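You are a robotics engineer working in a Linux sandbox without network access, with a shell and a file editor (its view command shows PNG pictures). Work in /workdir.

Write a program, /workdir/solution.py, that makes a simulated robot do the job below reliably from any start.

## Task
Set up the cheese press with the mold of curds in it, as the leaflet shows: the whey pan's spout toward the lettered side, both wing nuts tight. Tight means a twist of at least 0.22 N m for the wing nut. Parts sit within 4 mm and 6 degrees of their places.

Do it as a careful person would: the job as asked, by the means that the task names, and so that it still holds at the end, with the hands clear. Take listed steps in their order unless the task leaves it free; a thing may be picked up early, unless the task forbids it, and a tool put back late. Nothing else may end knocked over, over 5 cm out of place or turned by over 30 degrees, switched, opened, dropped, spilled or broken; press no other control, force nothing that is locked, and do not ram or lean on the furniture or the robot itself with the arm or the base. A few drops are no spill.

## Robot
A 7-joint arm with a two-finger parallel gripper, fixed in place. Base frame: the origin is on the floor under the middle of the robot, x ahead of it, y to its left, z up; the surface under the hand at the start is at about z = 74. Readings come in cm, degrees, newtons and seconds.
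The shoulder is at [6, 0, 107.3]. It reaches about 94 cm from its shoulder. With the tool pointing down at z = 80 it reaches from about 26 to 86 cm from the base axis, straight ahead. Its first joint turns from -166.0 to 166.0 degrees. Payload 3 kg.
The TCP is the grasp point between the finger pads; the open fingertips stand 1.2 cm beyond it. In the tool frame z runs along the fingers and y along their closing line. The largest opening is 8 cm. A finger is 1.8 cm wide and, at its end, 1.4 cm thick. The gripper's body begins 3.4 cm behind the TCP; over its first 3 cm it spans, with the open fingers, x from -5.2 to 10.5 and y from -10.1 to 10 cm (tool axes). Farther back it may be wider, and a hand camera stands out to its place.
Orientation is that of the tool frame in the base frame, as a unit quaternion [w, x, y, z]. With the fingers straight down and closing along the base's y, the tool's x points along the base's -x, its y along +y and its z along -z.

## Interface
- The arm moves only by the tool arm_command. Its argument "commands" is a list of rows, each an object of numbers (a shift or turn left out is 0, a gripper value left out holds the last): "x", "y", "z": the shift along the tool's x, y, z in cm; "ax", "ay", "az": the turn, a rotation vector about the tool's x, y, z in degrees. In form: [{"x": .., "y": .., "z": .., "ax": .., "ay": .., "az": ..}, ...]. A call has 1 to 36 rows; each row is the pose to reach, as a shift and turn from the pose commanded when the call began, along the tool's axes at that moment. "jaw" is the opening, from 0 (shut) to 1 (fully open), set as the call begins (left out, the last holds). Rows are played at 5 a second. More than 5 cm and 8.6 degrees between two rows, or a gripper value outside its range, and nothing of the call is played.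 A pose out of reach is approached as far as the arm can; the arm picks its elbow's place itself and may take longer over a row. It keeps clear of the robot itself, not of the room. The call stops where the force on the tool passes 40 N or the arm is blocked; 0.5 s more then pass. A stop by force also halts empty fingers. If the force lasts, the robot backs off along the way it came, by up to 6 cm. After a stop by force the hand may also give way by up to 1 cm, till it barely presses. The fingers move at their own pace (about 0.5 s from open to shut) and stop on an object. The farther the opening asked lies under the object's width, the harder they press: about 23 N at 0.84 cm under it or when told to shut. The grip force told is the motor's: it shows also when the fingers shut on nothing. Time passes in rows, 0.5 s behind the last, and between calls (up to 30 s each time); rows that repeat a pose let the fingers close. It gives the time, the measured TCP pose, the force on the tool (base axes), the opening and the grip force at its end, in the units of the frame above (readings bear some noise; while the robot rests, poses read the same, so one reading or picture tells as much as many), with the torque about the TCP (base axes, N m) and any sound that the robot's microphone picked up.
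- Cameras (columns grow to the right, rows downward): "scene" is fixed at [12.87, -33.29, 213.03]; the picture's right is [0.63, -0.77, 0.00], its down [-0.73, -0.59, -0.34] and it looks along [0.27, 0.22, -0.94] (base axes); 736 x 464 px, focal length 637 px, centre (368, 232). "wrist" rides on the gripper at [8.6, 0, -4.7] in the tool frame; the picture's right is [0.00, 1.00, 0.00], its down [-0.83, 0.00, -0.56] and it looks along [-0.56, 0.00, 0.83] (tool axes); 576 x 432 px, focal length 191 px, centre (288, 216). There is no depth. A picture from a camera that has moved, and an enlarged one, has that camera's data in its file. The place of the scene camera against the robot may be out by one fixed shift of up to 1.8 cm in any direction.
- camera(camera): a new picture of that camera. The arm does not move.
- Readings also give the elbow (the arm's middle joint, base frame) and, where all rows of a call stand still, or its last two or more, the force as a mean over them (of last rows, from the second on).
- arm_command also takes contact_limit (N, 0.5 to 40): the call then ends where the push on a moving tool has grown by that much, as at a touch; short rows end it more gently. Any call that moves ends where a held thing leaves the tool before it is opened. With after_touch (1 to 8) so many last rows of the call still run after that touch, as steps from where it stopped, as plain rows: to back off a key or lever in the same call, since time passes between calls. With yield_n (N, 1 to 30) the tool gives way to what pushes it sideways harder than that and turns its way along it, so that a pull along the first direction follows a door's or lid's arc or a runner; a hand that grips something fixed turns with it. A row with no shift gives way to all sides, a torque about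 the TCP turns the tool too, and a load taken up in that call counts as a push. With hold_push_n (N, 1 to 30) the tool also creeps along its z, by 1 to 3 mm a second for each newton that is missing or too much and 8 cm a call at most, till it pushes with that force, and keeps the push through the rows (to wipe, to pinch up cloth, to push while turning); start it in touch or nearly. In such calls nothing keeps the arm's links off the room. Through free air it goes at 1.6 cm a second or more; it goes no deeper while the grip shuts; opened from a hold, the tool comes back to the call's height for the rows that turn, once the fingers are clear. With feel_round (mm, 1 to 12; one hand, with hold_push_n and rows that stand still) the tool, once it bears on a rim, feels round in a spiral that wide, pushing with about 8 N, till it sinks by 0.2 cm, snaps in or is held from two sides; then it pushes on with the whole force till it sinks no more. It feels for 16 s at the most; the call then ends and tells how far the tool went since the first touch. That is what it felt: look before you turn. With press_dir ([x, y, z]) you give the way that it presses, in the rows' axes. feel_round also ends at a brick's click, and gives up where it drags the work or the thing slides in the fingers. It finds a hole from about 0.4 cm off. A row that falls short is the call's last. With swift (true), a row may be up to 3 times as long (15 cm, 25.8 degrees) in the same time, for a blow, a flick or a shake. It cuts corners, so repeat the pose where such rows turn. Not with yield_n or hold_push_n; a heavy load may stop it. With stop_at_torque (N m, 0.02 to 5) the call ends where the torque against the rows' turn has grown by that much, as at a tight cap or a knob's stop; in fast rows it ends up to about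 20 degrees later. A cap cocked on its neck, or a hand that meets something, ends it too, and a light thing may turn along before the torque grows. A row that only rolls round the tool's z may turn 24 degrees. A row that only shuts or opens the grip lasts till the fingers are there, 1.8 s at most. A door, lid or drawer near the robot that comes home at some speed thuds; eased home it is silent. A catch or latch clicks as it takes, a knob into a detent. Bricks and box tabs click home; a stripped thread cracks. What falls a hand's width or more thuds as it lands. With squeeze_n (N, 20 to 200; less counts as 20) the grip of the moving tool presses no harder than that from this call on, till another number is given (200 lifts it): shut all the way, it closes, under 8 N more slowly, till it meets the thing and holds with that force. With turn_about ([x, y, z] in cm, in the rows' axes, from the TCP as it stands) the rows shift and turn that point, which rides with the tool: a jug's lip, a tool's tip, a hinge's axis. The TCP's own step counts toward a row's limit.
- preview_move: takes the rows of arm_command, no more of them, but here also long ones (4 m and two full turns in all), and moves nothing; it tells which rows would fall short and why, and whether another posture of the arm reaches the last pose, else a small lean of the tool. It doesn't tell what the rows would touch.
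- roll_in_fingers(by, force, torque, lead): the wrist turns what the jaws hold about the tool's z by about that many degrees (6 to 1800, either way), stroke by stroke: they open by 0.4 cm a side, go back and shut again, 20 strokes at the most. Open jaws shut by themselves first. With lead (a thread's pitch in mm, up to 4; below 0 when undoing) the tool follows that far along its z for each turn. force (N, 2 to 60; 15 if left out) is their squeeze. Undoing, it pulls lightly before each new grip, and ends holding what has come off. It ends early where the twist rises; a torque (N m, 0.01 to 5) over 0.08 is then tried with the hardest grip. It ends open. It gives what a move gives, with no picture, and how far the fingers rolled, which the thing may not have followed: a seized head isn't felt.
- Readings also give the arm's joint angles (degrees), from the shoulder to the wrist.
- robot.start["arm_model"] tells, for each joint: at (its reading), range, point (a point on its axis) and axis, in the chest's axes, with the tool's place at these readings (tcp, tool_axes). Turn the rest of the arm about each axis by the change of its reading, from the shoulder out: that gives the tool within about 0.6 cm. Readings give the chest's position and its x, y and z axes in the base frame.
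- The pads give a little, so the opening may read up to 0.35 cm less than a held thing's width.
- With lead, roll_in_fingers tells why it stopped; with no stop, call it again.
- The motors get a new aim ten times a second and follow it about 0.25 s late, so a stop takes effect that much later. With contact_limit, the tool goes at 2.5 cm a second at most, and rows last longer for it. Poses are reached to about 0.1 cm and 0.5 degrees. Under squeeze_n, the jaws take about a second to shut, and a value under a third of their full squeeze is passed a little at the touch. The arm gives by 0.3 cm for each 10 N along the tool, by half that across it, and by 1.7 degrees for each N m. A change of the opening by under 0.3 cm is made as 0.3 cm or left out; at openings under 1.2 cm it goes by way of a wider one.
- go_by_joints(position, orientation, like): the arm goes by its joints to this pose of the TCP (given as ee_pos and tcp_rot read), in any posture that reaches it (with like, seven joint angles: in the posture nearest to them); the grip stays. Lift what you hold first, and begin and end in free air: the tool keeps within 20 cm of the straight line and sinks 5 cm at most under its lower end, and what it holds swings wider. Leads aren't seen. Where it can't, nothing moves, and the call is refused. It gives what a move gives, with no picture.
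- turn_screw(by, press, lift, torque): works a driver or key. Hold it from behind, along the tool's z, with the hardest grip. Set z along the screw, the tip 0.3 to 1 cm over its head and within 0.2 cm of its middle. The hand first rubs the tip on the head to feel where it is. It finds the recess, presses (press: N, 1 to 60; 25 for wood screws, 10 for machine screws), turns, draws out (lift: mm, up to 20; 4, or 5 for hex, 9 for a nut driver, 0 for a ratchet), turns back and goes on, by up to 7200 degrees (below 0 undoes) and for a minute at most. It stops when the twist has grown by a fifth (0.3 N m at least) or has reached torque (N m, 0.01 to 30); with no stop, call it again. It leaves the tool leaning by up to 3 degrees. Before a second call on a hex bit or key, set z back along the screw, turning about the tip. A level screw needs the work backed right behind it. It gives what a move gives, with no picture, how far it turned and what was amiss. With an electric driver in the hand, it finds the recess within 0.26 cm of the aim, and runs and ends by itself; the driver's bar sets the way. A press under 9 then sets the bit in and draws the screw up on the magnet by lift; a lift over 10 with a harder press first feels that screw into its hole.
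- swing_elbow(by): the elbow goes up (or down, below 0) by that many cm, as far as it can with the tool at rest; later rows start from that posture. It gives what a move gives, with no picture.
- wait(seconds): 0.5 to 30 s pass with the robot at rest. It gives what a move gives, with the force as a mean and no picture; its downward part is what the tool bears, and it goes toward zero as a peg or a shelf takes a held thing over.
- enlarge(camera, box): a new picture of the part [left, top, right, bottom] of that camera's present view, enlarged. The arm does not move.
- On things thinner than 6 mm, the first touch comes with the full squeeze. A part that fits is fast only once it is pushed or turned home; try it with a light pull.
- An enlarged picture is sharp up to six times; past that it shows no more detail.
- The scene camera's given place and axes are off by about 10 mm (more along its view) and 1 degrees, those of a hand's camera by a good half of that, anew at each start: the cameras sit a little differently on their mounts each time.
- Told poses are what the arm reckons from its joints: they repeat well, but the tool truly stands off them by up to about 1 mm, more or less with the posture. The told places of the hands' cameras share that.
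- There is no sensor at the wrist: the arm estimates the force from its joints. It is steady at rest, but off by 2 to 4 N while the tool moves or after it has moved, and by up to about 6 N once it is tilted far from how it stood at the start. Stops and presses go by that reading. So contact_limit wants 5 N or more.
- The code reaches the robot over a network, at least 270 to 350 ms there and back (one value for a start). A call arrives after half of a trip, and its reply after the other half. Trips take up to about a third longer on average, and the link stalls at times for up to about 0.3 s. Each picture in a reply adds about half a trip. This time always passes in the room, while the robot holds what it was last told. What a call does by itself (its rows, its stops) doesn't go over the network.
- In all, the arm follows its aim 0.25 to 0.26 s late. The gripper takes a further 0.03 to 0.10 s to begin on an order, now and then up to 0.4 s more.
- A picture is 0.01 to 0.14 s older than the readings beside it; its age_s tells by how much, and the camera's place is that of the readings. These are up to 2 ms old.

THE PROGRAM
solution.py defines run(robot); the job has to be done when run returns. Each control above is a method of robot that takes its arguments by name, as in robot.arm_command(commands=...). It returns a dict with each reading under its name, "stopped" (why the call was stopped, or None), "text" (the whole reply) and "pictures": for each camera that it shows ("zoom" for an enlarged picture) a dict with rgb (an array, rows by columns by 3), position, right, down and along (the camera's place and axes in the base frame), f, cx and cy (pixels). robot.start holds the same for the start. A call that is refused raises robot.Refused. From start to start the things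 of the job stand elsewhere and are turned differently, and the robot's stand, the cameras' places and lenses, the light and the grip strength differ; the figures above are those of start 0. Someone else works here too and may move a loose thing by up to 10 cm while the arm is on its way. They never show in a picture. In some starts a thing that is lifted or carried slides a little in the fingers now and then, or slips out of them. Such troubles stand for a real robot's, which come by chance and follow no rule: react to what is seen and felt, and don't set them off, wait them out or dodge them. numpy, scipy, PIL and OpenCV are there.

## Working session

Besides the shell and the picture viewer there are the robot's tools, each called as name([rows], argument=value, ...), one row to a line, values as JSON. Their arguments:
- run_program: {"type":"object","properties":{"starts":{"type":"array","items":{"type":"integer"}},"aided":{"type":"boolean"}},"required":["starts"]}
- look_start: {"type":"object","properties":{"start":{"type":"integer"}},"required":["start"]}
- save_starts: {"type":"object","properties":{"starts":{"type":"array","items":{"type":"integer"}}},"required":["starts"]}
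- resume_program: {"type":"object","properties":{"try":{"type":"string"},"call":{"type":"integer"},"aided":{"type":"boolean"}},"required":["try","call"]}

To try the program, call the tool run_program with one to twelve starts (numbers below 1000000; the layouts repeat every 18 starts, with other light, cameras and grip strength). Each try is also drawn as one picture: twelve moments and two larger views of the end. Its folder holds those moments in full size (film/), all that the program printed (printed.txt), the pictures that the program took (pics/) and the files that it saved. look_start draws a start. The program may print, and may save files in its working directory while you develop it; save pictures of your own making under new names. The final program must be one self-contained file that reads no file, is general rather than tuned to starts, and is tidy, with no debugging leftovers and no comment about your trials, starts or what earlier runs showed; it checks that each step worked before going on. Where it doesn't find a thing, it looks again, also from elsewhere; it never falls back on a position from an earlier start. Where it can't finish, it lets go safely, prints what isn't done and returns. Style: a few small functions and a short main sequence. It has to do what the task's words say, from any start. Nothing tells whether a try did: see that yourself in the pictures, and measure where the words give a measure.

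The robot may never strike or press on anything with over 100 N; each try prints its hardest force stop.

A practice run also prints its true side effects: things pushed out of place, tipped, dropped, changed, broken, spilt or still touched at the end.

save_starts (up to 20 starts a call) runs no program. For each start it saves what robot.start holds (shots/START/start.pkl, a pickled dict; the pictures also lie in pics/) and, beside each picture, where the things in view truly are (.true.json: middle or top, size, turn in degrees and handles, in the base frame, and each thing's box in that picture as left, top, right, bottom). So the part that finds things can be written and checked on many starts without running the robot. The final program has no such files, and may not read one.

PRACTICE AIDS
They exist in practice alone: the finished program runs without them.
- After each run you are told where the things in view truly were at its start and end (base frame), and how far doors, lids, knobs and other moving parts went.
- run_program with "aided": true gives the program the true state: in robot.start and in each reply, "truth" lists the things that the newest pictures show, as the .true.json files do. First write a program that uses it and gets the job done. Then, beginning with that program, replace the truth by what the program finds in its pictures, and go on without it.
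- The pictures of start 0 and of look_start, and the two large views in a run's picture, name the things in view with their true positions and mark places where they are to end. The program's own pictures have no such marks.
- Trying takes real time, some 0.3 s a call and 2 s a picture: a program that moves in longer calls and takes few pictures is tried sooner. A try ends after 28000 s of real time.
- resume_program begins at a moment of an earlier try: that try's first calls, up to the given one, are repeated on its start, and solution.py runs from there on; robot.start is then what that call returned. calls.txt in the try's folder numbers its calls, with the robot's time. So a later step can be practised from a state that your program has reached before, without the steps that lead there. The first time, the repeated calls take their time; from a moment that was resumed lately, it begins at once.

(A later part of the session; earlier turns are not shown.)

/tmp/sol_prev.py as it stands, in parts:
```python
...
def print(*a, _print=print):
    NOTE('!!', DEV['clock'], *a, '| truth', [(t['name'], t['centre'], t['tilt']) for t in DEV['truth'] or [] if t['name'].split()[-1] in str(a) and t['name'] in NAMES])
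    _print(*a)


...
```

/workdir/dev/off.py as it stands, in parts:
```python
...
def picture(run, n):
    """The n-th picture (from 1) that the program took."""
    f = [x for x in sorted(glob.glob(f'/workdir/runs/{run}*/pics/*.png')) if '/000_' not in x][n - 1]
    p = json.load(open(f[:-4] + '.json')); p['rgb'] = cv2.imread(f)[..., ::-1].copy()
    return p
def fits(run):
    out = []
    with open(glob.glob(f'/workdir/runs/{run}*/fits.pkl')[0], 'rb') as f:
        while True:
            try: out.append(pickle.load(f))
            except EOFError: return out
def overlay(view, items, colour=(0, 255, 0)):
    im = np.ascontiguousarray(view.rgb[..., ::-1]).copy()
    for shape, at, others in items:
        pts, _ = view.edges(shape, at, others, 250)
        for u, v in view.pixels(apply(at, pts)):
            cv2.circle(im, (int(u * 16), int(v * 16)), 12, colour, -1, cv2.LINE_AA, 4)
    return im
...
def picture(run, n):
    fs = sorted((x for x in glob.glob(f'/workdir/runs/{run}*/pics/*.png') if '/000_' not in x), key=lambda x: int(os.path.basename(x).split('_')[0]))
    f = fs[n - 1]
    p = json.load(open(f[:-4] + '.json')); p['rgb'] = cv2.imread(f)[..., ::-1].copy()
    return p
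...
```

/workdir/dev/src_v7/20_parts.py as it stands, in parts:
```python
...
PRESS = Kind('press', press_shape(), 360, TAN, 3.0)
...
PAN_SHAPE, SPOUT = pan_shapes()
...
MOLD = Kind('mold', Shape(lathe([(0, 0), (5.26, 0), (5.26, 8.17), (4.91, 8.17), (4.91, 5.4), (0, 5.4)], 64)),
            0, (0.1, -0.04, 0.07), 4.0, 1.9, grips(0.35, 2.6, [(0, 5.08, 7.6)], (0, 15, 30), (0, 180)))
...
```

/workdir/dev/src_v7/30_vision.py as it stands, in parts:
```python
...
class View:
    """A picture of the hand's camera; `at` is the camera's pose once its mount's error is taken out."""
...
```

run_program(starts=[111,114,115,116,117,118,119,120,121,122,123,124], aided=true)

```text
start 111: the program ran to its end; ended at 1994 s after 867 calls; force stops 0; side effects: none; picture: runs/054_start111/film.png
truly, at the start (base frame, cm): cheese press middle [22.3, 41.4, 85.5], turned -37.0 degrees; whey pan middle [7.9, 59.4, 75.0], turned -48.0 degrees; cheese mold middle [40.3, 24.9, 78.1], turned 115.0 degrees; follower disc middle [56.0, 16.5, 75.6], turned -11.0 degrees; pusher block middle [0.9, 73.4, 76.2], turned -33.0 degrees; pressure bar middle [12.1, 73.2, 74.9], turned -42.0 degrees; press spring middle [24.5, 60.4, 75.7], turned 139.0 degrees; press spring middle [38.0, 64.2, 75.7], turned 95.0 degrees; top bar middle [27.8, 77.9, 74.8], turned -48.0 degrees; wing nut middle [66.8, 21.4, 75.2], turned 25.0 degrees; wing nut middle [53.3, 36.6, 75.2], turned 126.0 degrees
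truly, at the end (base frame, cm): cheese press middle [22.3, 41.4, 85.5], turned -37.0 degrees; whey pan middle [21.1, 40.0, 78.4], turned -37.0 degrees; cheese mold middle [40.3, 24.9, 78.1], turned 115.0 degrees; follower disc middle [56.0, 16.5, 75.6], turned -11.0 degrees; pusher block middle [0.9, 73.4, 76.2], turned -33.0 degrees; pressure bar middle [12.1, 73.2, 74.9], turned -42.0 degrees; press spring middle [24.5, 60.4, 75.7], turned 139.0 degrees; press spring middle [38.0, 64.2, 75.7], turned 95.0 degrees; top bar middle [27.8, 77.9, 74.8], turned -48.0 degrees; wing nut middle [66.8, 21.4, 75.2], turned 25.0 degrees; wing nut middle [53.3, 36.6, 75.2], turned 126.0 degrees
Again: the whey pan is not where it was.
Again: the whey pan is not where it was.
Again: the whey pan's spout is on another side.
Again: the mold is not where it was.
Again: the mold is not where it was.
Again: the mold is not where it was.
Again: the arm cannot go there (it found no way there; nothing moved).
Again: the mold is not where it was.
Again: the mold is not where it was.
Again: the mold is not where it was.
Again: the mold is not where it was.
Again: the mold is not where it was.
Again: the mold is not where it was.
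Again: the mold is not where it was.
Again: the mold is not where it was.
Again: the mold is not where it was.
Again: the mold is not where it was.
Again: the mold is not where it was.
Again: the mold is not where it was.
Not done: the mold is not in its place.

start 114: the program ran to its end; ended at 1210 s after 548 calls; force stops 0; side effects: none; picture: runs/054_start114/film.png
truly, at the start (base frame, cm): cheese press middle [50.2, -6.4, 85.5], turned -17.0 degrees; whey pan middle [38.5, 24.6, 75.0], turned -83.0 degrees; cheese mold middle [37.1, -45.4, 78.1], turned -97.0 degrees; follower disc middle [54.2, -36.6, 75.6], turned 52.0 degrees; pusher block middle [45.7, 43.2, 76.2], turned 133.0 degrees; pressure bar middle [53.4, 25.2, 74.9], turned -77.0 degrees; press spring middle [32.5, -20.9, 75.7], turned 66.0 degrees; press spring middle [65.6, -33.6, 75.7], turned 168.0 degrees; top bar middle [64.0, 25.9, 74.8], turned 81.0 degrees; wing nut middle [38.7, -23.6, 75.2], turned 65.0 degrees; wing nut middle [52.4, -23.1, 75.2], turned -160.0 degrees
truly, at the end (base frame, cm): cheese press middle [50.2, -6.4, 85.5], turned -17.0 degrees; whey pan middle [49.7, -8.0, 78.4], turned -17.0 degrees; cheese mold middle [50.3, -6.7, 81.8], turned -56.0 degrees; follower disc middle [50.4, -6.7, 84.8], turned 80.0 degrees; pusher block middle [50.4, -6.6, 86.7], turned 71.0 degrees; pressure bar middle [50.1, -6.5, 89.8], turned 163.0 degrees; top bar middle [50.3, -6.5, 94.9], turned -17.0 degrees; wing nut middle [41.1, -3.9, 96.9], turned 168.0 degrees; wing nut middle [59.3, -9.4, 96.9], turned 81.0 degrees
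The press is set up and both wing nuts are tight.

start 115: the program ran to its end; ended at 1216 s after 555 calls; force stops 0; side effects: none; picture: runs/054_start115/film.png
truly, at the start (base frame, cm): cheese press middle [40.0, 41.8, 85.5], turned -50.0 degrees; whey pan middle [14.8, 55.0, 75.0], turned 60.0 degrees; cheese mold middle [60.5, 21.9, 78.1], turned -128.0 degrees; follower disc middle [65.6, 2.4, 75.6], turned -101.0 degrees; pusher block middle [43.5, 76.2, 76.2], turned 148.0 degrees; pressure bar middle [15.7, 74.1, 74.9], turned -52.0 degrees; press spring middle [57.9, 42.9, 75.7], turned -58.0 degrees; press spring middle [71.1, 12.2, 75.7], turned 57.0 degrees; top bar middle [30.7, 70.5, 74.8], turned -48.0 degrees; wing nut middle [59.5, 51.2, 75.2], turned 35.0 degrees; wing nut middle [75.9, 15.5, 75.2], turned -170.0 degrees
truly, at the end (base frame, cm): cheese press middle [40.0, 41.9, 85.5], turned -50.0 degrees; whey pan middle [38.6, 40.6, 78.4], turned -50.0 degrees; cheese mold middle [39.9, 41.8, 81.8], turned -88.0 degrees; follower disc middle [39.8, 41.8, 84.8], turned -31.0 degrees; pusher block middle [39.8, 41.8, 86.7], turned -22.0 degrees; pressure bar middle [39.8, 41.7, 89.8], turned -50.0 degrees; press spring middle [33.8, 48.8, 92.4], turned -33.0 degrees; press spring middle [46.0, 34.5, 92.4], turned 77.0 degrees; top bar middle [39.6, 41.7, 94.9], turned -50.0 degrees; wing nut middle [33.7, 48.9, 96.9], turned -38.0 degrees; wing nut middle [46.0, 34.5, 96.9], turned -145.0 degrees
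Again: the spring is not where it was.
The press is set up and both wing nuts are tight.

start 116: the program ran to its end; ended at 1215 s after 581 calls; force stops 0; side effects: none; picture: runs/054_start116/film.png
truly, at the start (base frame, cm): cheese press middle [42.5, 28.3, 85.5], turned 138.0 degrees; whey pan middle [16.0, 43.9, 75.0], turned -85.0 degrees; cheese mold middle [63.0, 11.2, 78.1], turned 154.0 degrees; follower disc middle [71.0, -7.0, 75.6], turned -139.0 degrees; pusher block middle [52.0, 62.3, 76.2], turned 58.0 degrees; pressure bar middle [27.4, 55.7, 74.9], turned 137.0 degrees; press spring middle [76.2, 15.0, 75.7], turned 178.0 degrees; press spring middle [59.3, 31.1, 75.7], turned -139.0 degrees; top bar middle [39.6, 57.1, 74.8], turned -46.0 degrees; wing nut middle [59.2, 21.6, 75.2], turned -125.0 degrees; wing nut middle [55.4, -1.8, 75.2], turned -68.0 degrees
truly, at the end (base frame, cm): cheese press middle [42.5, 28.3, 85.5], turned 138.0 degrees; whey pan middle [43.8, 29.7, 78.4], turned 138.0 degrees; cheese mold middle [42.7, 28.4, 81.8], turned 112.0 degrees; follower disc middle [42.7, 28.5, 84.8], turned -61.0 degrees; pusher block middle [42.8, 28.5, 86.7], turned 61.0 degrees; pressure bar middle [42.7, 28.4, 89.8], turned 139.0 degrees; press spring middle [49.6, 22.2, 92.4], turned -165.0 degrees; press spring middle [35.6, 34.7, 92.4], turned -139.0 degrees; top bar middle [42.5, 28.4, 94.9], turned -42.0 degrees; wing nut middle [35.6, 34.8, 96.9], turned -46.0 degrees; wing nut middle [49.7, 22.1, 96.9], turned 25.0 degrees
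Again: the whey pan is not where it was.
The press is set up and both wing nuts are tight.

start 117: the program ran to its end; ended at 1180 s after 547 calls; force stops 0; side effects: none; picture: runs/054_start117/film.png
truly, at the start (base frame, cm): cheese press middle [55.6, -3.8, 85.5], turned 51.0 degrees; whey pan middle [45.0, 22.5, 75.0], turned -84.0 degrees; cheese mold middle [38.7, -31.6, 78.1], turned -151.0 degrees; follower disc middle [58.4, -31.6, 75.6], turned -80.0 degrees; pusher block middle [43.7, 38.1, 76.2], turned 134.0 degrees; pressure bar middle [60.0, 27.7, 74.9], turned -92.0 degrees; press spring middle [35.8, -19.2, 75.7], turned -19.0 degrees; press spring middle [51.9, -44.5, 75.7], turned 22.0 degrees; top bar middle [68.5, 25.3, 74.8], turned 101.0 degrees; wing nut middle [78.8, 8.1, 75.2], turned 42.0 degrees; wing nut middle [68.2, -29.1, 75.2], turned -78.0 degrees
truly, at the end (base frame, cm): cheese press middle [55.6, -3.8, 85.5], turned 51.0 degrees; whey pan middle [57.2, -5.0, 78.4], turned 51.0 degrees; cheese mold middle [55.9, -4.0, 81.8], turned -73.0 degrees; follower disc middle [55.9, -4.0, 84.8], turned -44.0 degrees; pusher block middle [56.0, -4.0, 86.7], turned 95.0 degrees; pressure bar middle [55.8, -4.0, 89.8], turned -129.0 degrees; press spring middle [49.9, -11.2, 92.4], turned 3.0 degrees; press spring middle [61.8, 3.4, 92.4], turned 73.0 degrees; top bar middle [55.8, -3.8, 94.9], turned 51.0 degrees; wing nut middle [61.8, 3.4, 96.9], turned 89.0 degrees; wing nut middle [49.9, -11.4, 96.9], turned -18.0 degrees
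Again: the mold is not where it was.
The press is set up and both wing nuts are tight.

start 118: the program ran to its end; ended at 1302 s after 602 calls; force stops 0; side effects: none; picture: runs/054_start118/film.png
truly, at the start (base frame, cm): cheese press middle [59.4, 1.7, 85.5], turned -106.0 degrees; whey pan middle [53.6, 35.0, 75.0], turned 139.0 degrees; cheese mold middle [53.4, -30.8, 78.1], turned -32.0 degrees; follower disc middle [75.8, -41.7, 75.6], turned 156.0 degrees; pusher block middle [88.1, 28.1, 76.2], turned -16.0 degrees; pressure bar middle [71.1, 40.4, 74.9], turned 92.0 degrees; press spring middle [79.7, -28.9, 75.7], turned 111.0 degrees; press spring middle [77.2, -7.3, 75.7], turned 132.0 degrees; top bar middle [85.2, 7.7, 74.8], turned -124.0 degrees; wing nut middle [56.4, -48.6, 75.2], turned 110.0 degrees; wing nut middle [51.8, -18.6, 75.2], turned 117.0 degrees
truly, at the end (base frame, cm): cheese press middle [59.4, 1.7, 85.5], turned -106.0 degrees; whey pan middle [57.5, 2.1, 78.4], turned -106.0 degrees; cheese mold middle [59.3, 1.9, 81.9], turned 60.0 degrees; follower disc middle [59.2, 1.9, 84.8], turned -145.0 degrees; pusher block middle [59.3, 1.9, 86.8], turned -31.0 degrees; pressure bar middle [59.2, 1.8, 89.9], turned -106.0 degrees; press spring middle [61.8, 10.9, 92.5], turned 139.0 degrees; press spring middle [59.7, 41.6, 75.0], turned -45.0 degrees; top bar middle [66.1, -32.1, 74.8], turned 0.0 degrees; wing nut middle [56.4, -48.6, 75.2], turned 110.0 degrees; wing nut middle [51.8, -18.6, 75.2], turned 117.0 degrees
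Again: the arm did not arrive (stopped in row 3: the held thing left the tool; the commanded pose is now the measured one).
Again: the mold is not where it was.
Again: the arm did not arrive (stopped in row 3: the held thing left the tool; the commanded pose is now the measured one).
Again: the spring is not where it was.
Again: the spring is not where it was.
Again: the spring cannot be reached.
Again: the arm did not arrive (stopped in row 1: the held thing left the tool; the commanded pose is now the measured one).
Again: the spring cannot be reached.
Not done: the spring is not in its place.

start 119: the program ran to its end; ended at 1234 s after 560 calls; force stops 0; side effects: none; picture: runs/054_start119/film.png
truly, at the start (base frame, cm): cheese press middle [45.1, 50.7, 85.5], turned -144.0 degrees; whey pan middle [18.3, 58.5, 75.0], turned -101.0 degrees; cheese mold middle [52.6, 31.4, 78.1], turned -147.0 degrees; follower disc middle [60.8, 9.2, 75.6], turned -36.0 degrees; pusher block middle [8.8, 71.7, 76.2], turned 66.0 degrees; pressure bar middle [21.3, 78.8, 74.9], turned -48.0 degrees; press spring middle [66.6, 23.9, 75.7], turned 178.0 degrees; press spring middle [63.1, 42.5, 75.7], turned 119.0 degrees; top bar middle [34.4, 75.4, 74.8], turned -49.0 degrees; wing nut middle [33.5, 64.7, 75.2], turned 8.0 degrees; wing nut middle [68.4, 46.5, 75.2], turned 140.0 degrees
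truly, at the end (base frame, cm): cheese press middle [45.1, 50.7, 85.5], turned -144.0 degrees; whey pan middle [44.0, 52.3, 78.4], turned -145.0 degrees; cheese mold middle [44.9, 50.9, 81.8], turned -126.0 degrees; follower disc middle [44.9, 51.0, 84.8], turned 0.0 degrees; pusher block middle [44.9, 51.0, 86.7], turned 21.0 degrees; pressure bar middle [44.9, 51.0, 89.8], turned 36.0 degrees; top bar middle [44.9, 51.0, 94.9], turned 36.0 degrees; wing nut middle [52.7, 56.5, 96.9], turned -47.0 degrees; wing nut middle [37.2, 45.4, 96.9], turned -128.0 degrees
Again: the arm did not arrive (stopped in row 8: the held thing left the tool; the commanded pose is now the measured one).
The press is set up and both wing nuts are tight.

start 120: the program ran to its end; ended at 1186 s after 534 calls; force stops 0; side effects: none; picture: runs/054_start120/film.png
truly, at the start (base frame, cm): cheese press middle [34.8, 45.7, 85.5], turned -133.0 degrees; whey pan middle [13.4, 57.4, 75.0], turned -167.0 degrees; cheese mold middle [47.5, 23.9, 78.1], turned -86.0 degrees; follower disc middle [57.8, 6.8, 75.6], turned -37.0 degrees; pusher block middle [2.3, 71.3, 76.2], turned 71.0 degrees; pressure bar middle [23.2, 72.9, 74.9], turned -46.0 degrees; press spring middle [55.1, 32.8, 75.7], turned 77.0 degrees; press spring middle [46.6, 41.0, 75.7], turned -156.0 degrees; top bar middle [48.0, 65.5, 74.8], turned 135.0 degrees; wing nut middle [36.6, 29.8, 75.2], turned -123.0 degrees; wing nut middle [53.3, 44.9, 75.2], turned 155.0 degrees
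truly, at the end (base frame, cm): cheese press middle [34.8, 45.7, 85.5], turned -133.0 degrees; whey pan middle [33.3, 47.0, 78.4], turned -133.0 degrees; cheese mold middle [34.6, 45.9, 81.8], turned -53.0 degrees; follower disc middle [34.5, 45.9, 84.8], turned 11.0 degrees; pusher block middle [34.6, 46.0, 86.7], turned 29.0 degrees; pressure bar middle [34.7, 45.8, 89.8], turned -133.0 degrees; top bar middle [34.7, 45.8, 94.9], turned 47.0 degrees; wing nut middle [41.0, 52.8, 96.9], turned -130.0 degrees; wing nut middle [28.1, 38.9, 96.9], turned 143.0 degrees
The press is set up and both wing nuts are tight.

start 121: the program ran to its end; ended at 1289 s after 576 calls; force stops 0; side effects: none; picture: runs/054_start121/film.png
truly, at the start (base frame, cm): cheese press middle [47.2, 1.0, 85.5], turned -87.0 degrees; whey pan middle [42.0, 28.0, 75.0], turned -6.0 degrees; cheese mold middle [37.5, -23.9, 78.1], turned -121.0 degrees; follower disc middle [51.2, -43.2, 75.6], turned 68.0 degrees; pusher block middle [64.7, 24.7, 76.2], turned -112.0 degrees; pressure bar middle [55.6, 28.0, 74.9], turned -90.0 degrees; press spring middle [63.5, -2.3, 75.7], turned 110.0 degrees; press spring middle [61.6, -24.9, 75.7], turned -109.0 degrees; top bar middle [53.7, 49.7, 74.8], turned 7.0 degrees; wing nut middle [61.1, -20.0, 75.2], turned 11.0 degrees; wing nut middle [55.0, -28.9, 75.2], turned -85.0 degrees
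truly, at the end (base frame, cm): cheese press middle [47.2, 1.0, 85.5], turned -87.0 degrees; whey pan middle [45.4, 1.0, 78.4], turned -87.0 degrees; cheese mold middle [47.0, 1.0, 81.8], turned -41.0 degrees; follower disc middle [47.1, 0.9, 84.8], turned 146.0 degrees; pusher block middle [47.1, 1.0, 86.7], turned -124.0 degrees; pressure bar middle [47.1, 1.0, 89.8], turned -87.0 degrees; press spring middle [47.4, -8.4, 92.4], turned -106.0 degrees; top bar middle [47.1, 1.0, 94.9], turned 93.0 degrees; wing nut middle [47.5, -8.5, 96.9], turned 71.0 degrees; wing nut middle [46.4, 10.5, 96.9], turned 13.0 degrees
Again: the whey pan is not where it was.
Again: the arm did not arrive (stopped in row 3: the held thing left the tool; the commanded pose is now the measured one).
Again: the arm did not arrive (stopped in row 9: the held thing left the tool; the commanded pose is now the measured one).
The press is set up and both wing nuts are tight.

start 122: the program ran to its end; ended at 1547 s after 728 calls; force stops 0; side effects: none; picture: runs/054_start122/film.png
truly, at the start (base frame, cm): cheese press middle [45.9, 6.1, 85.5], turned 174.0 degrees; whey pan middle [39.4, 26.6, 75.0], turned -86.0 degrees; cheese mold middle [43.7, -20.5, 78.1], turned -5.0 degrees; follower disc middle [57.9, -40.8, 75.6], turned 117.0 degrees; pusher block middle [34.7, 45.5, 76.2], turned 157.0 degrees; pressure bar middle [53.1, 34.5, 74.9], turned -81.0 degrees; press spring middle [40.9, -9.7, 75.7], turned 162.0 degrees; top bar middle [67.5, 36.2, 74.8], turned -116.0 degrees; wing nut middle [56.4, -8.0, 75.2], turned -143.0 degrees; wing nut middle [54.5, -15.2, 75.2], turned -23.0 degrees
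truly, at the end (base frame, cm): cheese press middle [45.9, 6.1, 85.5], turned 174.0 degrees; whey pan middle [46.1, 8.0, 78.4], turned 174.0 degrees; cheese mold middle [45.9, 6.3, 81.8], turned 5.0 degrees; follower disc middle [46.0, 6.2, 84.8], turned 155.0 degrees; pusher block middle [46.0, 6.2, 86.7], turned 105.0 degrees; pressure bar middle [46.0, 6.3, 89.8], turned 174.0 degrees; press spring middle [55.1, 5.2, 92.4], turned -73.0 degrees; press spring middle [36.5, 7.2, 92.4], turned 155.0 degrees; top bar middle [46.0, 6.2, 94.9], turned 174.0 degrees; wing nut middle [36.4, 7.3, 96.9], turned 99.0 degrees; wing nut middle [55.3, 5.3, 96.9], turned 0.0 degrees
Again: the whey pan is not where it was.
Again: the mold is not where it was.
Again: the arm cannot go there (it found no way there; nothing moved).
Again: the arm cannot go there (it found no way there; nothing moved).
Again: the arm cannot go there (it found no way there; nothing moved).
The press is set up and both wing nuts are tight.

start 123: the program ran to its end; ended at 1260 s after 569 calls; force stops 0; side effects: none; picture: runs/054_start123/film.png
truly, at the start (base frame, cm): cheese press middle [40.2, 34.8, 85.5], turned -47.0 degrees; whey pan middle [17.6, 48.9, 75.0], turned -119.0 degrees; cheese mold middle [51.2, 12.8, 78.1], turned 32.0 degrees; follower disc middle [77.9, 10.3, 75.6], turned -175.0 degrees; pusher block middle [28.6, 57.6, 76.2], turned -75.0 degrees; pressure bar middle [25.8, 76.1, 74.9], turned 52.0 degrees; press spring middle [57.0, 46.0, 75.7], turned -143.0 degrees; press spring middle [61.5, 20.2, 75.7], turned -64.0 degrees; top bar middle [44.6, 67.6, 74.8], turned 147.0 degrees; wing nut middle [63.3, 31.9, 75.2], turned -135.0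 degrees; wing nut middle [70.0, 23.3, 75.2], turned 108.0 degrees
truly, at the end (base frame, cm): cheese press middle [40.2, 34.8, 85.5], turned -47.0 degrees; whey pan middle [38.8, 33.5, 78.4], turned -47.0 degrees; cheese mold middle [40.0, 34.7, 81.8], turned 135.0 degrees; follower disc middle [40.0, 34.8, 84.8], turned -117.0 degrees; pusher block middle [40.0, 34.8, 86.7], turned -92.0 degrees; pressure bar middle [40.1, 34.6, 89.8], turned -47.0 degrees; press spring middle [33.7, 41.5, 92.4], turned -130.0 degrees; press spring middle [46.4, 27.6, 92.4], turned -21.0 degrees; top bar middle [39.9, 34.7, 94.9], turned 133.0 degrees; wing nut middle [46.5, 27.7, 96.9], turned 31.0 degrees; wing nut middle [33.6, 41.6, 96.9], turned 140.0 degrees
Again: the mold is not where it was.
The press is set up and both wing nuts are tight.

start 124: the program ran to its end; ended at 1462 s after 769 calls; force stops 0; side effects: none; picture: runs/054_start124/film.png
truly, at the start (base frame, cm): cheese press middle [41.8, 34.3, 85.5], turned 25.0 degrees; whey pan middle [23.9, 48.7, 75.0], turned -68.0 degrees; cheese mold middle [54.3, 15.4, 78.1], turned -35.0 degrees; follower disc middle [68.3, 0.4, 75.6], turned -163.0 degrees; pusher block middle [13.3, 63.3, 76.2], turned 134.0 degrees; pressure bar middle [43.9, 75.8, 74.9], turned 140.0 degrees; press spring middle [54.2, 49.8, 75.7], turned 137.0 degrees; top bar middle [40.7, 64.9, 74.8], turned -48.0 degrees; wing nut middle [65.9, 24.7, 75.2], turned 107.0 degrees; wing nut middle [70.3, 14.9, 75.2], turned 56.0 degrees
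truly, at the end (base frame, cm): cheese press middle [41.8, 34.3, 85.5], turned 25.0 degrees; whey pan middle [42.7, 32.7, 78.4], turned 25.0 degrees; cheese mold middle [42.0, 34.1, 81.9], turned -6.0 degrees; follower disc middle [42.0, 34.1, 84.8], turned -105.0 degrees; pusher block middle [42.0, 34.1, 86.8], turned 98.0 degrees; pressure bar middle [41.9, 34.0, 89.9], turned -155.0 degrees; press spring middle [33.3, 30.0, 92.5], turned -2.0 degrees; press spring middle [50.4, 38.1, 92.5], turned 162.0 degrees; top bar middle [41.9, 34.1, 95.0], turned -155.0 degrees; wing nut middle [33.3, 30.0, 97.1], turned 38.0 degrees; wing nut middle [77.5, 29.5, 75.0], turned -81.0 degrees
Again: the whey pan is not in the fingers as it was.
Again: the arm did not arrive (stopped in row 20: the held thing left the tool; the commanded pose is now the measured one).
Again: the arm did not arrive (stopped in row 10: the held thing left the tool; the commanded pose is now the measured one).
Again: the wing nut cannot be reached.
Again: the wing nut cannot be reached.
Again: the wing nut cannot be reached.
Again: the wing nut cannot be reached.
Again: the wing nut is not where it was.
Again: the wing nut cannot be reached.
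Again: the wing nut is not where it was.
Again: the wing nut cannot be reached.
Again: the wing nut cannot be reached.
Again: the wing nut is not where it was.
Again: the wing nut cannot be reached.
Again: the wing nut is not where it was.
Again: the wing nut is not where it was.
Again: the wing nut cannot be reached.
Again: the wing nut is not where it was.
Not done: the wing nut is not in its place.
```

```bash
cd /workdir; grep -av "^   #" runs/054_start111/log.txt | head -90 | cut -c1-230
```

```text
 SURVEY 1
 FIND press  [21.93 41.  ] -37 err 0.29
 fit p15 cheese press q 0.86 at [21.88 41.37 74.  ] tilt 0.0 moved [-0.27 -0.14  0.    0.    0.    0.61] err [-0.27  0.17  0.  ] -0.6 true tilt 0 mount [0.25 0.03 0.92 0.42 0.41 0.68]
 fit p15 cheese press q 0.87 at [21.88 41.37 74.  ] tilt 0.0 moved [ 0.   -0.    0.    0.    0.   -0.02] err [-0.27  0.17  0.  ] -0.6 true tilt 0 mount [0.27 0.08 0.93 0.49 0.38 0.67]
 fit p15 cheese press q 0.88 at [21.88 41.37 74.  ] tilt 0.0 moved [-0.    0.    0.    0.    0.   -0.01] err [-0.27  0.17  0.  ] -0.6 true tilt 0 mount [0.27 0.1  0.93 0.52 0.38 0.67]
 fit p15 cheese press q 0.54 at [21.87 41.36 74.  ] tilt 0.0 moved [-0.    0.01  0.    0.    0.   -0.08] err [-0.28  0.16  0.  ] 179.3 true tilt 0 mount [0.25 0.13 0.95 0.6  0.39 0.76]
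 fit p30 cheese press q 0.82 at [21.87 41.38 74.  ] tilt 0.0 moved [-0.01  0.    0.    0.    0.    0.47] err [-0.27  0.18  0.  ] -0.2 true tilt 0 mount [0.4  0.07 0.91 0.47 0.27 0.16]
 fit p30 cheese press q 0.82 at [21.87 41.38 74.  ] tilt 0.0 moved [-0. -0.  0.  0.  0.  0.] err [-0.28  0.18  0.  ] -0.2 true tilt 0 mount [0.4  0.08 0.92 0.48 0.28 0.15]
> find_parts 
 SURVEY 2
 FIND leaflet  [66.2  53.94] -27 err 99.0
 FIND whey pan  [ 8.87 60.61] -48 err 0.28
 FIND mold  [40.09 25.06] 0 err 0.27
 FIND pressure bar  [11.86 73.26] 138 err 0.25
 FIND top bar  [27.55 77.96] 132 err 0.26
 FIND follower disc  [55.82 16.64] 0 err 0.23
 FIND pusher block  [ 0.68 73.51] 0 err 0.24
 FIND wing nut  [53.14 36.7 ] 126 err 0.19
 FIND wing nut  [66.65 21.57] 25 err 0.23
 FIND spring  [37.83 64.41] 0 err 0.27
 FIND spring  [24.25 60.52] 0 err 0.28
 SURVEY 3
== checkpoint find_parts0 call 53 clock 70.0 real 198
> reach whey pan g24 seat cost 0.6 sw 0
 fit p37 whey pan q 0.81 at [ 8.96 60.68 74.  ] tilt 0.0 moved [ 0.01  0.03  0.   -0.   -0.   -0.05] err [-0.17  0.17  0.  ] -0.2 true tilt 0
 fit p38 other q 0.99 at [ 8.97 60.67 74.  ] tilt 0.0 moved [ 0.02 -0.    0.   -0.    0.    0.  ]
 fit p38 other q 0.02 at [ 8.95 60.67 74.  ] tilt 0.0 moved [-0.01  0.    0.    0.    0.   -0.  ]
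 fit p38 other q 0.18 at [ 8.94 60.53 74.  ] tilt 0.0 moved [-0.09  0.12  0.   -0.    0.   -0.  ]
 fit p38 other q 0.0 at [ 8.96 60.67 74.  ] tilt 0.0 moved [ 0.01  0.    0.   -0.   -0.    0.  ]
spout [0.99 0.02 0.18 0.  ]
 fit p39 whey pan q 0.05 at [ 9.03 61.68 74.  ] tilt 0.0 moved [-0.2   0.23  0.    0.    0.    2.36] err [8.1  1.08 0.  ] 4.4 true tilt 0
!! 118.8 Again: the whey pan is not where it was. | truth [('whey pan', [-0.3, 59.5, 75.0], 0)]
> recover 
> seek whey pan
 SURVEY 4
 FIND whey pan  [ 0.8  60.73] -48 err 0.18 TRUE [([-0.3, 59.5, 75.0], 0)] 0
> reach whey pan g18 seat cost 0.5 sw 0
 fit p47 whey pan q 0.66 at [ 0.78 60.78 74.  ] tilt 0.0 moved [-0.05  0.02  0.    0.   -0.   -0.01] err [-0.14  0.18  0.  ] -0.5 true tilt 0
 fit p48 other q 0.74 at [ 0.8  60.79 74.  ] tilt 0.0 moved [0.   0.01 0.   0.   0.   0.  ]
 fit p48 other q 0.06 at [ 0.87 60.69 74.  ] tilt 0.0 moved [ 0.   -0.12  0.   -0.   -0.    0.  ]
 fit p48 other q 0.0 at [ 0.79 60.78 74.  ] tilt 0.0 moved [-0.01 -0.    0.   -0.    0.   -0.  ]
 fit p48 other q 0.0 at [ 0.77 60.77 74.  ] tilt 0.0 moved [0.02 0.   0.   0.   0.   0.  ]
spout [0.74 0.06 0.   0.  ]
 fit p49 whey pan q 0.53 at [ 0.77 60.73 74.  ] tilt 0.0 moved [ 0.03 -0.04  0.    0.    0.   -0.07] err [-0.15  0.13  0.  ] -0.5 true tilt 0
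!! 147.8 Again: the whey pan is not where it was. | truth [('whey pan', [-0.3, 59.5, 75.0], 0)]
> recover 
> seek whey pan
 SURVEY 5
 FIND whey pan  [ 0.81 60.75] -138 err 0.19 TRUE [([-0.3, 59.5, 75.0], 0)] 0
> reach whey pan g8 seat cost 0.7 sw 0
 fit p57 whey pan q 0.71 at [ 0.78 60.73 74.  ] tilt 0.0 moved [ 0.04 -0.01  0.   -0.    0.    0.04] err [-0.15  0.13  0.  ] -90.4 true tilt 0
 fit p58 other q 0.0 at [ 0.78 60.73 74.  ] tilt 0.0 moved [ 0. -0.  0.  0. -0.  0.]
 fit p58 other q 0.96 at [ 0.79 60.74 74.  ] tilt 0.0 moved [ 0.    0.02  0.   -0.    0.    0.02]
 fit p58 other q 0.0 at [ 0.77 60.73 74.  ] tilt 0.0 moved [-0.01  0.    0.   -0.    0.   -0.  ]
 fit p58 other q 0.0 at [ 0.78 60.73 74.  ] tilt 0.0 moved [-0.  0.  0.  0. -0. -0.]
spout [0.   0.96 0.   0.  ]
!! 166.9 Again: the whey pan's spout is on another side. | truth [('whey pan', [-0.3, 59.5, 75.0], 0)]
> recover 
> reach whey pan g8 seat cost 0.6 sw 0
 fit p59 whey pan q 0.7 at [ 0.72 60.74 74.  ] tilt 0.0 moved [ 0.04 -0.03  0.    0.    0.    0.11] err [-0.2   0.14  0.  ] -0.3 true tilt 0
 fit p60 other q 0.64 at [ 0.77 60.77 74.  ] tilt 0.0 moved [ 0.01  0.05  0.   -0.    0.    0.  ]
 fit p60 other q 0.0 at [ 0.72 60.74 74.  ] tilt 0.0 moved [ 0.  0.  0.  0. -0.  0.]
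 fit p60 other q 0.0 at [ 0.72 60.74 74.  ] tilt 0.0 moved [ 0.  0.  0. -0. -0.  0.]
 fit p60 other q 0.0 at [ 0.72 60.74 74.  ] tilt 0.0 moved [-0.  0.  0.  0.  0. -0.]
spout [0.64 0.   0.   0.  ]
 fit p61 whey pan q 0.63 at [ 0.72 60.68 74.  ] tilt 0.0 moved [-0.06 -0.05  0.    0.    0.   -0.19] err [-0.21  0.07  0.  ] -0.5 true tilt 0
 fit p62 whey pan q 0.72 at [ 0.66 60.58 76.95] tilt 0.57 moved [-0.05  0.11 -0.02  0.71  0.07 -0.62] err [-0.27  0.08  0.25] 0.3 true tilt 1
 fit p62 whey pan q 0.74 at [ 0.67 60.57 76.99] tilt 1.02 moved [-0.16  0.12 -0.1   1.14 -0.47 -0.5 ] err [-0.26  0.07  0.29] 0.3 true tilt 1
 fit p63 whey pan q 0.71 at [ 21.82  41.23 103.04] tilt 0.61 moved [0.05 0.09 0.01 0.11 0.07 0.37] err [-0.28  0.01  0.14] 0.1 true tilt 1
 fit p63 whey pan q 0.77 at [ 21.85  41.21 103.08] tilt 1.0 moved [ 0.11  0.1  -0.07  0.49  0.13  0.47] err [-0.24 -0.01  0.18] 0.1 true tilt 1
 fit p64 cheese press q 0.93 at [21.89 41.35 74.  ] tilt 0.0 moved [ 0.03 -0.01  0.    0.    0.    0.02] err [-0.26  0.15  0.  ] -0.1 true tilt 0
> put 
 fit p65 cheese press q 0.69 at [21.89 41.18 74.  ] tilt 0.0 moved [ 0.1  -0.13  0.    0.    0.   -0.02] err [-0.26 -0.02  0.  ] -0.2 true tilt 0
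 fit p66 whey pan q 0.72 at [21.92 41.4  79.79] tilt 0.45 moved [ 0.02 -0.   -0.02  0.15  0.05  0.01] err [-0.28 -0.02  0.09] -0.0 true tilt 0
 fit p66 whey pan q 0.75 at [21.95 41.38 79.82] tilt 0.73 moved [ 0.07  0.   -0.08  0.46  0.12  0.09] err [-0.24 -0.04  0.12] -0.1 true tilt 0
seat whey pan 0.09
 fit p67 cheese press q 0.82 at [21.9  41.19 74.  ] tilt 0.0 moved [ 0.    0.01  0.    0.    0.   -0.04] err [-0.25 -0.01  0.  ] -0.2 true tilt 0
 fit p68 whey pan q 0.66 at [21.86 41.23 77.38] tilt 0.0 moved [-0.06  0.02  0.    0.    0.    0.36] err [-0.24 -0.09 -0.02] -0.3 true tilt 0
== checkpoint put1 call 115 clock 221.2 real 322
> reach mold g1 seat cost 0.1 sw 0
 fit p69 cheese mold q 0.87 at [40.12 25.1  74.  ] tilt 0.0 moved [-0.04 -0.02  0.    0.    0.   -0.  ] err [-0.18  0.2   0.  ] 0.0 true tilt 0
 fit p70 cheese mold q 0.47 at [40.08 25.1  74.  ] tilt 0.0 moved [-0.01  0.03  0.    0.    0.   -0.  ] err [-0.22  0.2   0.  ] 0.0 true tilt 0
!! 238.7 Again: the mold is not where it was. | truth [('cheese mold', [40.3, 24.9, 78.1], 0)]
> recover 
> seek mold
 SURVEY 6
 FIND mold  NONE TRUE [([40.3, 24.9, 78.1], 0)] 0
 SURVEY 7
 FIND mold LYING5 [38.97 25.02] -89 err 1.34 TRUE [([40.3, 24.9, 78.1], 0)] 0
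 fit p86 cheese mold q 0.14 at [40.95 25.16 74.  ] tilt 0.0 moved [-0.01 -0.02  0.    0.    0.   -0.96] err [0.65 0.26 0.  ] 0.0 true tilt 0
```

```bash
cd /workdir; ls runs/054_start111/ov* | head -20; python3 - <<'EOF'
exec(open('/workdir/dev/off.py').read())
r='054_start111'
F=fits(r)
ims=[]
for n,shape in ((69,MOLD.shape),(70,MOLD.shape),(49,PAN_SHAPE),(65,PRESS.shape)):
    f=[f for f in F if f['n']==n][0]
    v=View(picture(r,n),f['mount'],f['width'])
    ims.append(overlay(v,[(shape,f['at'],())]))
    print(n,v.f,v.centre)
cv2.imwrite('dev/a.png',np.vstack([np.hstack(ims[:2]),np.hstack(ims[2:])]))
EOF
grep -a "fit p.*mold" runs/054_start111/log.txt | cut -c1-130 | sed -n 1,60p
```

```text
runs/054_start111/ov015_004_press.jpg
runs/054_start111/ov038_009_other.jpg
runs/054_start111/ov038_010_other.jpg
runs/054_start111/ov038_011_other.jpg
runs/054_start111/ov039_012_pan.jpg
runs/054_start111/ov048_015_other.jpg
runs/054_start111/ov048_016_other.jpg
runs/054_start111/ov048_017_other.jpg
runs/054_start111/ov049_018_pan.jpg
runs/054_start111/ov058_020_other.jpg
runs/054_start111/ov058_022_other.jpg
runs/054_start111/ov058_023_other.jpg
runs/054_start111/ov060_026_other.jpg
runs/054_start111/ov060_027_other.jpg
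runs/054_start111/ov060_028_other.jpg
runs/054_start111/ov070_041_mold.jpg
runs/054_start111/ov086_042_mold.jpg
runs/054_start111/ov086_043_mold.jpg
runs/054_start111/ov087_044_mold.jpg
runs/054_start111/ov103_045_mold.jpg
69 739.9 [451.8 461. ]
70 444.5 [503.5 231.8]
49 395.1 [470.2 162.9]
65 191.4 [287.5 215.5]
 fit p69 cheese mold q 0.87 at [40.12 25.1  74.  ] tilt 0.0 moved [-0.04 -0.02  0.    0.    0.   -0.  ] err [-0.18  0.2   0.  ] 0.
 fit p70 cheese mold q 0.47 at [40.08 25.1  74.  ] tilt 0.0 moved [-0.01  0.03  0.    0.    0.   -0.  ] err [-0.22  0.2   0.  ] 0.
 fit p86 cheese mold q 0.14 at [40.95 25.16 74.  ] tilt 0.0 moved [-0.01 -0.02  0.    0.    0.   -0.96] err [0.65 0.26 0.  ] 0.0 t
 fit p86 cheese mold q 0.14 at [40.96 25.15 74.  ] tilt 0.0 moved [0.01 0.03 0.   0.   0.   0.1 ] err [0.66 0.25 0.  ] 0.0 true ti
 fit p87 cheese mold q 0.22 at [40.31 25.3  74.  ] tilt 0.0 moved [ 0.   -0.01  0.   -0.   -0.   -0.48] err [0.01 0.4  0.  ] -0.0 
 fit p103 cheese mold q 0.13 at [41.   25.14 74.  ] tilt 0.0 moved [ 0.   -0.05  0.    0.    0.    0.15] err [0.7  0.24 0.  ] -0.0
 fit p103 cheese mold q 0.18 at [40.57 25.52 74.  ] tilt 0.0 moved [ 0.01  0.07  0.    0.    0.   -0.17] err [0.27 0.62 0.  ] -0.0
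 fit p118 cheese mold q 0.19 at [40.01 25.35 74.  ] tilt 0.0 moved [-0.03  0.02  0.    0.    0.   -0.65] err [-0.29  0.45  0.  ] -
 fit p118 cheese mold q 0.16 at [39.7  25.25 75.1 ] tilt 0.0 moved [-0.04  0.02  0.    0.    0.    0.79] err [-0.6   0.35  1.1 ] -
 fit p118 cheese mold q 0.16 at [39.26 25.51 76.2 ] tilt 0.0 moved [ 0.01  0.04  0.    0.    0.   -0.8 ] err [-1.04  0.61  2.2 ] 0
 fit p118 cheese mold q 0.16 at [41.7  24.12 74.  ] tilt 0.0 moved [ 0.   -0.03  0.    0.    0.   -0.65] err [ 1.4  -0.78  0.  ] -
 fit p118 cheese mold q 0.1 at [42.59 23.86 75.1 ] tilt 0.0 moved [-0.02  0.02  0.    0.    0.   -0.38] err [ 2.29 -1.04  1.1 ] -0
 fit p118 cheese mold q 0.11 at [41.99 23.6  76.2 ] tilt 0.0 moved [ 0.05 -0.02  0.    0.    0.   -0.07] err [ 1.69 -1.3   2.2 ] -
 fit p118 cheese mold q 0.17 at [39.42 25.29 74.  ] tilt 0.0 moved [-0.02 -0.05  0.    0.    0.    0.16] err [-0.88  0.39  0.  ] -
 fit p118 cheese mold q 0.19 at [38.96 25.33 75.1 ] tilt 0.0 moved [0.02 0.03 0.   0.   0.   0.64] err [-1.34  0.43  1.1 ] 0.0 tru
 fit p118 cheese mold q 0.17 at [38.99 25.33 76.2 ] tilt 0.0 moved [-0.05  0.03  0.    0.    0.   -0.32] err [-1.31  0.43  2.2 ] 0
 fit p118 cheese mold q 0.16 at [39.69 24.28 74.  ] tilt 0.0 moved [-0.03 -0.02  0.    0.    0.    0.24] err [-0.61 -0.62  0.  ] -
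 fit p118 cheese mold q 0.14 at [39.54 23.64 75.1 ] tilt 0.0 moved [ 0.03 -0.01  0.    0.    0.   -0.01] err [-0.76 -1.26  1.1 ] 0
 fit p118 cheese mold q 0.14 at [38.8  24.43 76.2 ] tilt 0.0 moved [ 0.01  0.05  0.    0.    0.   -0.16] err [-1.5  -0.47  2.2 ] 0
 fit p118 cheese mold q 0.15 at [42.08 23.98 74.  ] tilt 0.0 moved [-0.04 -0.    0.    0.    0.   -0.58] err [ 1.78 -0.92  0.  ] 0
 fit p118 cheese mold q 0.12 at [42.19 23.65 75.1 ] tilt 0.0 moved [-0.04  0.01  0.    0.    0.    0.2 ] err [ 1.89 -1.25  1.1 ] -
 fit p118 cheese mold q 0.13 at [41.87 24.25 76.2 ] tilt 0.0 moved [ 0.1  -0.04  0.    0.    0.   -0.2 ] err [ 1.57 -0.65  2.2 ] -
 fit p118 cheese mold q 0.15 at [39.4  24.32 74.  ] tilt 0.0 moved [ 0.07  0.06  0.    0.    0.   -0.99] err [-0.9  -0.58  0.  ] 0
 fit p118 cheese mold q 0.14 at [39.09 23.82 75.1 ] tilt 0.0 moved [-0.08 -0.02  0.    0.    0.    0.41] err [-1.21 -1.08  1.1 ] -
 fit p118 cheese mold q 0.15 at [38.73 24.24 76.2 ] tilt 0.0 moved [-0.03 -0.01  0.    0.    0.    1.5 ] err [-1.57 -0.66  2.2 ] 0
 fit p118 cheese mold q 0.13 at [39.89 27.03 74.  ] tilt 0.0 moved [-0.02  0.02  0.    0.    0.    0.32] err [-0.41  2.13  0.  ] -
 fit p118 cheese mold q 0.15 at [40.33 26.62 75.1 ] tilt 0.0 moved [-0.04  0.01  0.    0.    0.   -0.45] err [0.03 1.72 1.1 ] 0.0 
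 fit p118 cheese mold q 0.11 at [40.39 26.9  76.2 ] tilt 0.0 moved [0.   0.03 0.   0.   0.   1.18] err [0.09 2.   2.2 ] 0.0 true t
 fit p118 cheese mold q 0.1 at [41.88 26.91 74.  ] tilt 0.0 moved [-0.18  0.05  0.    0.    0.   -0.64] err [1.58 2.01 0.  ] -0.0 
 fit p118 cheese mold q 0.12 at [42.09 26.68 75.1 ] tilt 0.0 moved [0.09 0.02 0.   0.   0.   0.22] err [1.79 1.78 1.1 ] 0.0 true t
 fit p118 cheese mold q 0.09 at [41.67 29.   76.2 ] tilt 0.0 moved [-0.06 -0.03  0.    0.    0.   -0.46] err [1.37 4.1  2.2 ] 0.0 
 fit p118 cheese mold q 0.1 at [38.17 27.05 74.  ] tilt 0.0 moved [ 0.01  0.    0.    0.    0.   -0.47] err [-2.13  2.15  0.  ] -0
 fit p118 cheese mold q 0.15 at [39.21 26.76 75.1 ] tilt 0.0 moved [-0.12  0.05  0.    0.    0.   -0.37] err [-1.09  1.86  1.1 ] -
 fit p118 cheese mold q 0.11 at [38.98 27.03 76.2 ] tilt 0.0 moved [ 0.02 -0.02  0.    0.    0.   -0.59] err [-1.32  2.13  2.2 ] -
 fit p118 cheese mold q 0.21 at [39.46 24.07 73.83] tilt 17.65 moved [ 0.06  0.02 -0.14  0.55 -0.43 -0.42] err [-0.84 -0.83 -0.17]
 fit p118 cheese mold q 0.2 at [39.56 23.53 73.  ] tilt 17.82 moved [-0.04 -0.03 -0.04 -0.42 -0.21 -0.83] err [-0.74 -1.37 -1.  ] 
 fit p118 cheese mold q 0.21 at [39.69 23.9  73.18] tilt 16.53 moved [-0.03 -0.07  0.22 -0.32 -0.06  0.6 ] err [-0.61 -1.   -0.82]
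 fit p118 cheese mold q 0.18 at [40.94 25.3  74.21] tilt 10.9 moved [-0.5  -0.13  0.31 -1.18  5.18 -1.91] err [0.64 0.4  0.21] 0.0
 fit p125 cheese mold q 0.22 at [40.22 25.28 74.  ] tilt 0.0 moved [-0.    0.01  0.   -0.   -0.    0.78] err [-0.08  0.38  0.  ] -
 fit p148 cheese mold q 0.14 at [40.94 25.18 74.  ] tilt 0.0 moved [-0.04 -0.01  0.    0.    0.    0.46] err [0.64 0.28 0.  ] 0.0 
 fit p148 cheese mold q 0.16 at [40.93 25.49 74.  ] tilt 0.0 moved [-0.04  0.    0.    0.    0.   -0.4 ] err [0.63 0.59 0.  ] -0.0
 fit p163 cheese mold q 0.18 at [39.84 25.   74.  ] tilt 0.0 moved [-0.04  0.03  0.    0.    0.   -1.43] err [-0.46  0.1   0.  ] 0
 fit p163 cheese mold q 0.22 at [39.01 25.33 75.1 ] tilt 0.0 moved [-0.04  0.05  0.    0.    0.    1.79] err [-1.29  0.43  1.1 ] 0
 fit p163 cheese mold q 0.18 at [39.4  25.29 76.2 ] tilt 0.0 moved [-0.02  0.01  0.    0.    0.   -0.22] err [-0.9   0.39  2.2 ] 0
 fit p163 cheese mold q 0.15 at [41.97 24.05 74.  ] tilt 0.0 moved [ 0.06 -0.    0.    0.    0.   -0.13] err [ 1.67 -0.85  0.  ] -
 fit p163 cheese mold q 0.13 at [42.52 23.84 75.1 ] tilt 0.0 moved [-0.    0.04  0.    0.    0.   -0.71] err [ 2.22 -1.06  1.1 ] -
 fit p163 cheese mold q 0.12 at [42.95 23.45 76.2 ] tilt 0.0 moved [-0.03  0.01  0.    0.    0.    0.32] err [ 2.65 -1.45  2.2 ] -
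 fit p163 cheese mold q 0.18 at [39.86 25.29 74.  ] tilt 0.0 moved [-0.02 -0.02  0.    0.    0.    0.93] err [-0.44  0.39  0.  ] 0
 fit p163 cheese mold q 0.19 at [39.38 25.28 75.1 ] tilt 0.0 moved [-0.02 -0.04  0.    0.    0.    0.44] err [-0.92  0.38  1.1 ] -
 fit p163 cheese mold q 0.16 at [39.24 25.48 76.2 ] tilt 0.0 moved [ 0.04 -0.01  0.    0.    0.    0.67] err [-1.06  0.58  2.2 ] -
 fit p163 cheese mold q 0.16 at [39.67 24.24 74.  ] tilt 0.0 moved [-0.01  0.04  0.    0.    0.   -0.53] err [-0.63 -0.66  0.  ] 0
 fit p163 cheese mold q 0.15 at [39.16 23.88 75.1 ] tilt 0.0 moved [ 0.02 -0.01  0.    0.    0.   -0.8 ] err [-1.14 -1.02  1.1 ] 0
 fit p163 cheese mold q 0.15 at [38.84 24.46 76.2 ] tilt 0.0 moved [ 0.01  0.04  0.    0.    0.   -0.52] err [-1.46 -0.44  2.2 ] -
 fit p163 cheese mold q 0.15 at [41.97 24.02 74.  ] tilt 0.0 moved [ 0.07 -0.01  0.    0.    0.   -0.04] err [ 1.67 -0.88  0.  ] 0
 fit p163 cheese mold q 0.12 at [42.5  23.91 75.1 ] tilt 0.0 moved [ 0.04 -0.    0.    0.    0.   -0.02] err [ 2.2  -0.99  1.1 ] -
 fit p163 cheese mold q 0.11 at [42.37 23.53 76.2 ] tilt 0.0 moved [0.06 0.01 0.   0.   0.   0.09] err [ 2.07 -1.37  2.2 ] 0.0 tru
 fit p163 cheese mold q 0.15 at [39.54 24.33 74.  ] tilt 0.0 moved [ 0.06 -0.01  0.    0.    0.    0.16] err [-0.76 -0.57  0.  ] -
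 fit p163 cheese mold q 0.14 at [39.27 23.72 75.1 ] tilt 0.0 moved [-0.04  0.02  0.    0.    0.    0.08] err [-1.03 -1.18  1.1 ] 0
 fit p163 cheese mold q 0.14 at [38.86 24.4  76.2 ] tilt 0.0 moved [ 0.06  0.    0.    0.    0.   -1.12] err [-1.44 -0.5   2.2 ] 0
 fit p163 cheese mold q 0.15 at [41.02 26.31 74.  ] tilt 0.0 moved [-0.09  0.01  0.    0.    0.   -0.74] err [0.72 1.41 0.  ] 0.0 
```

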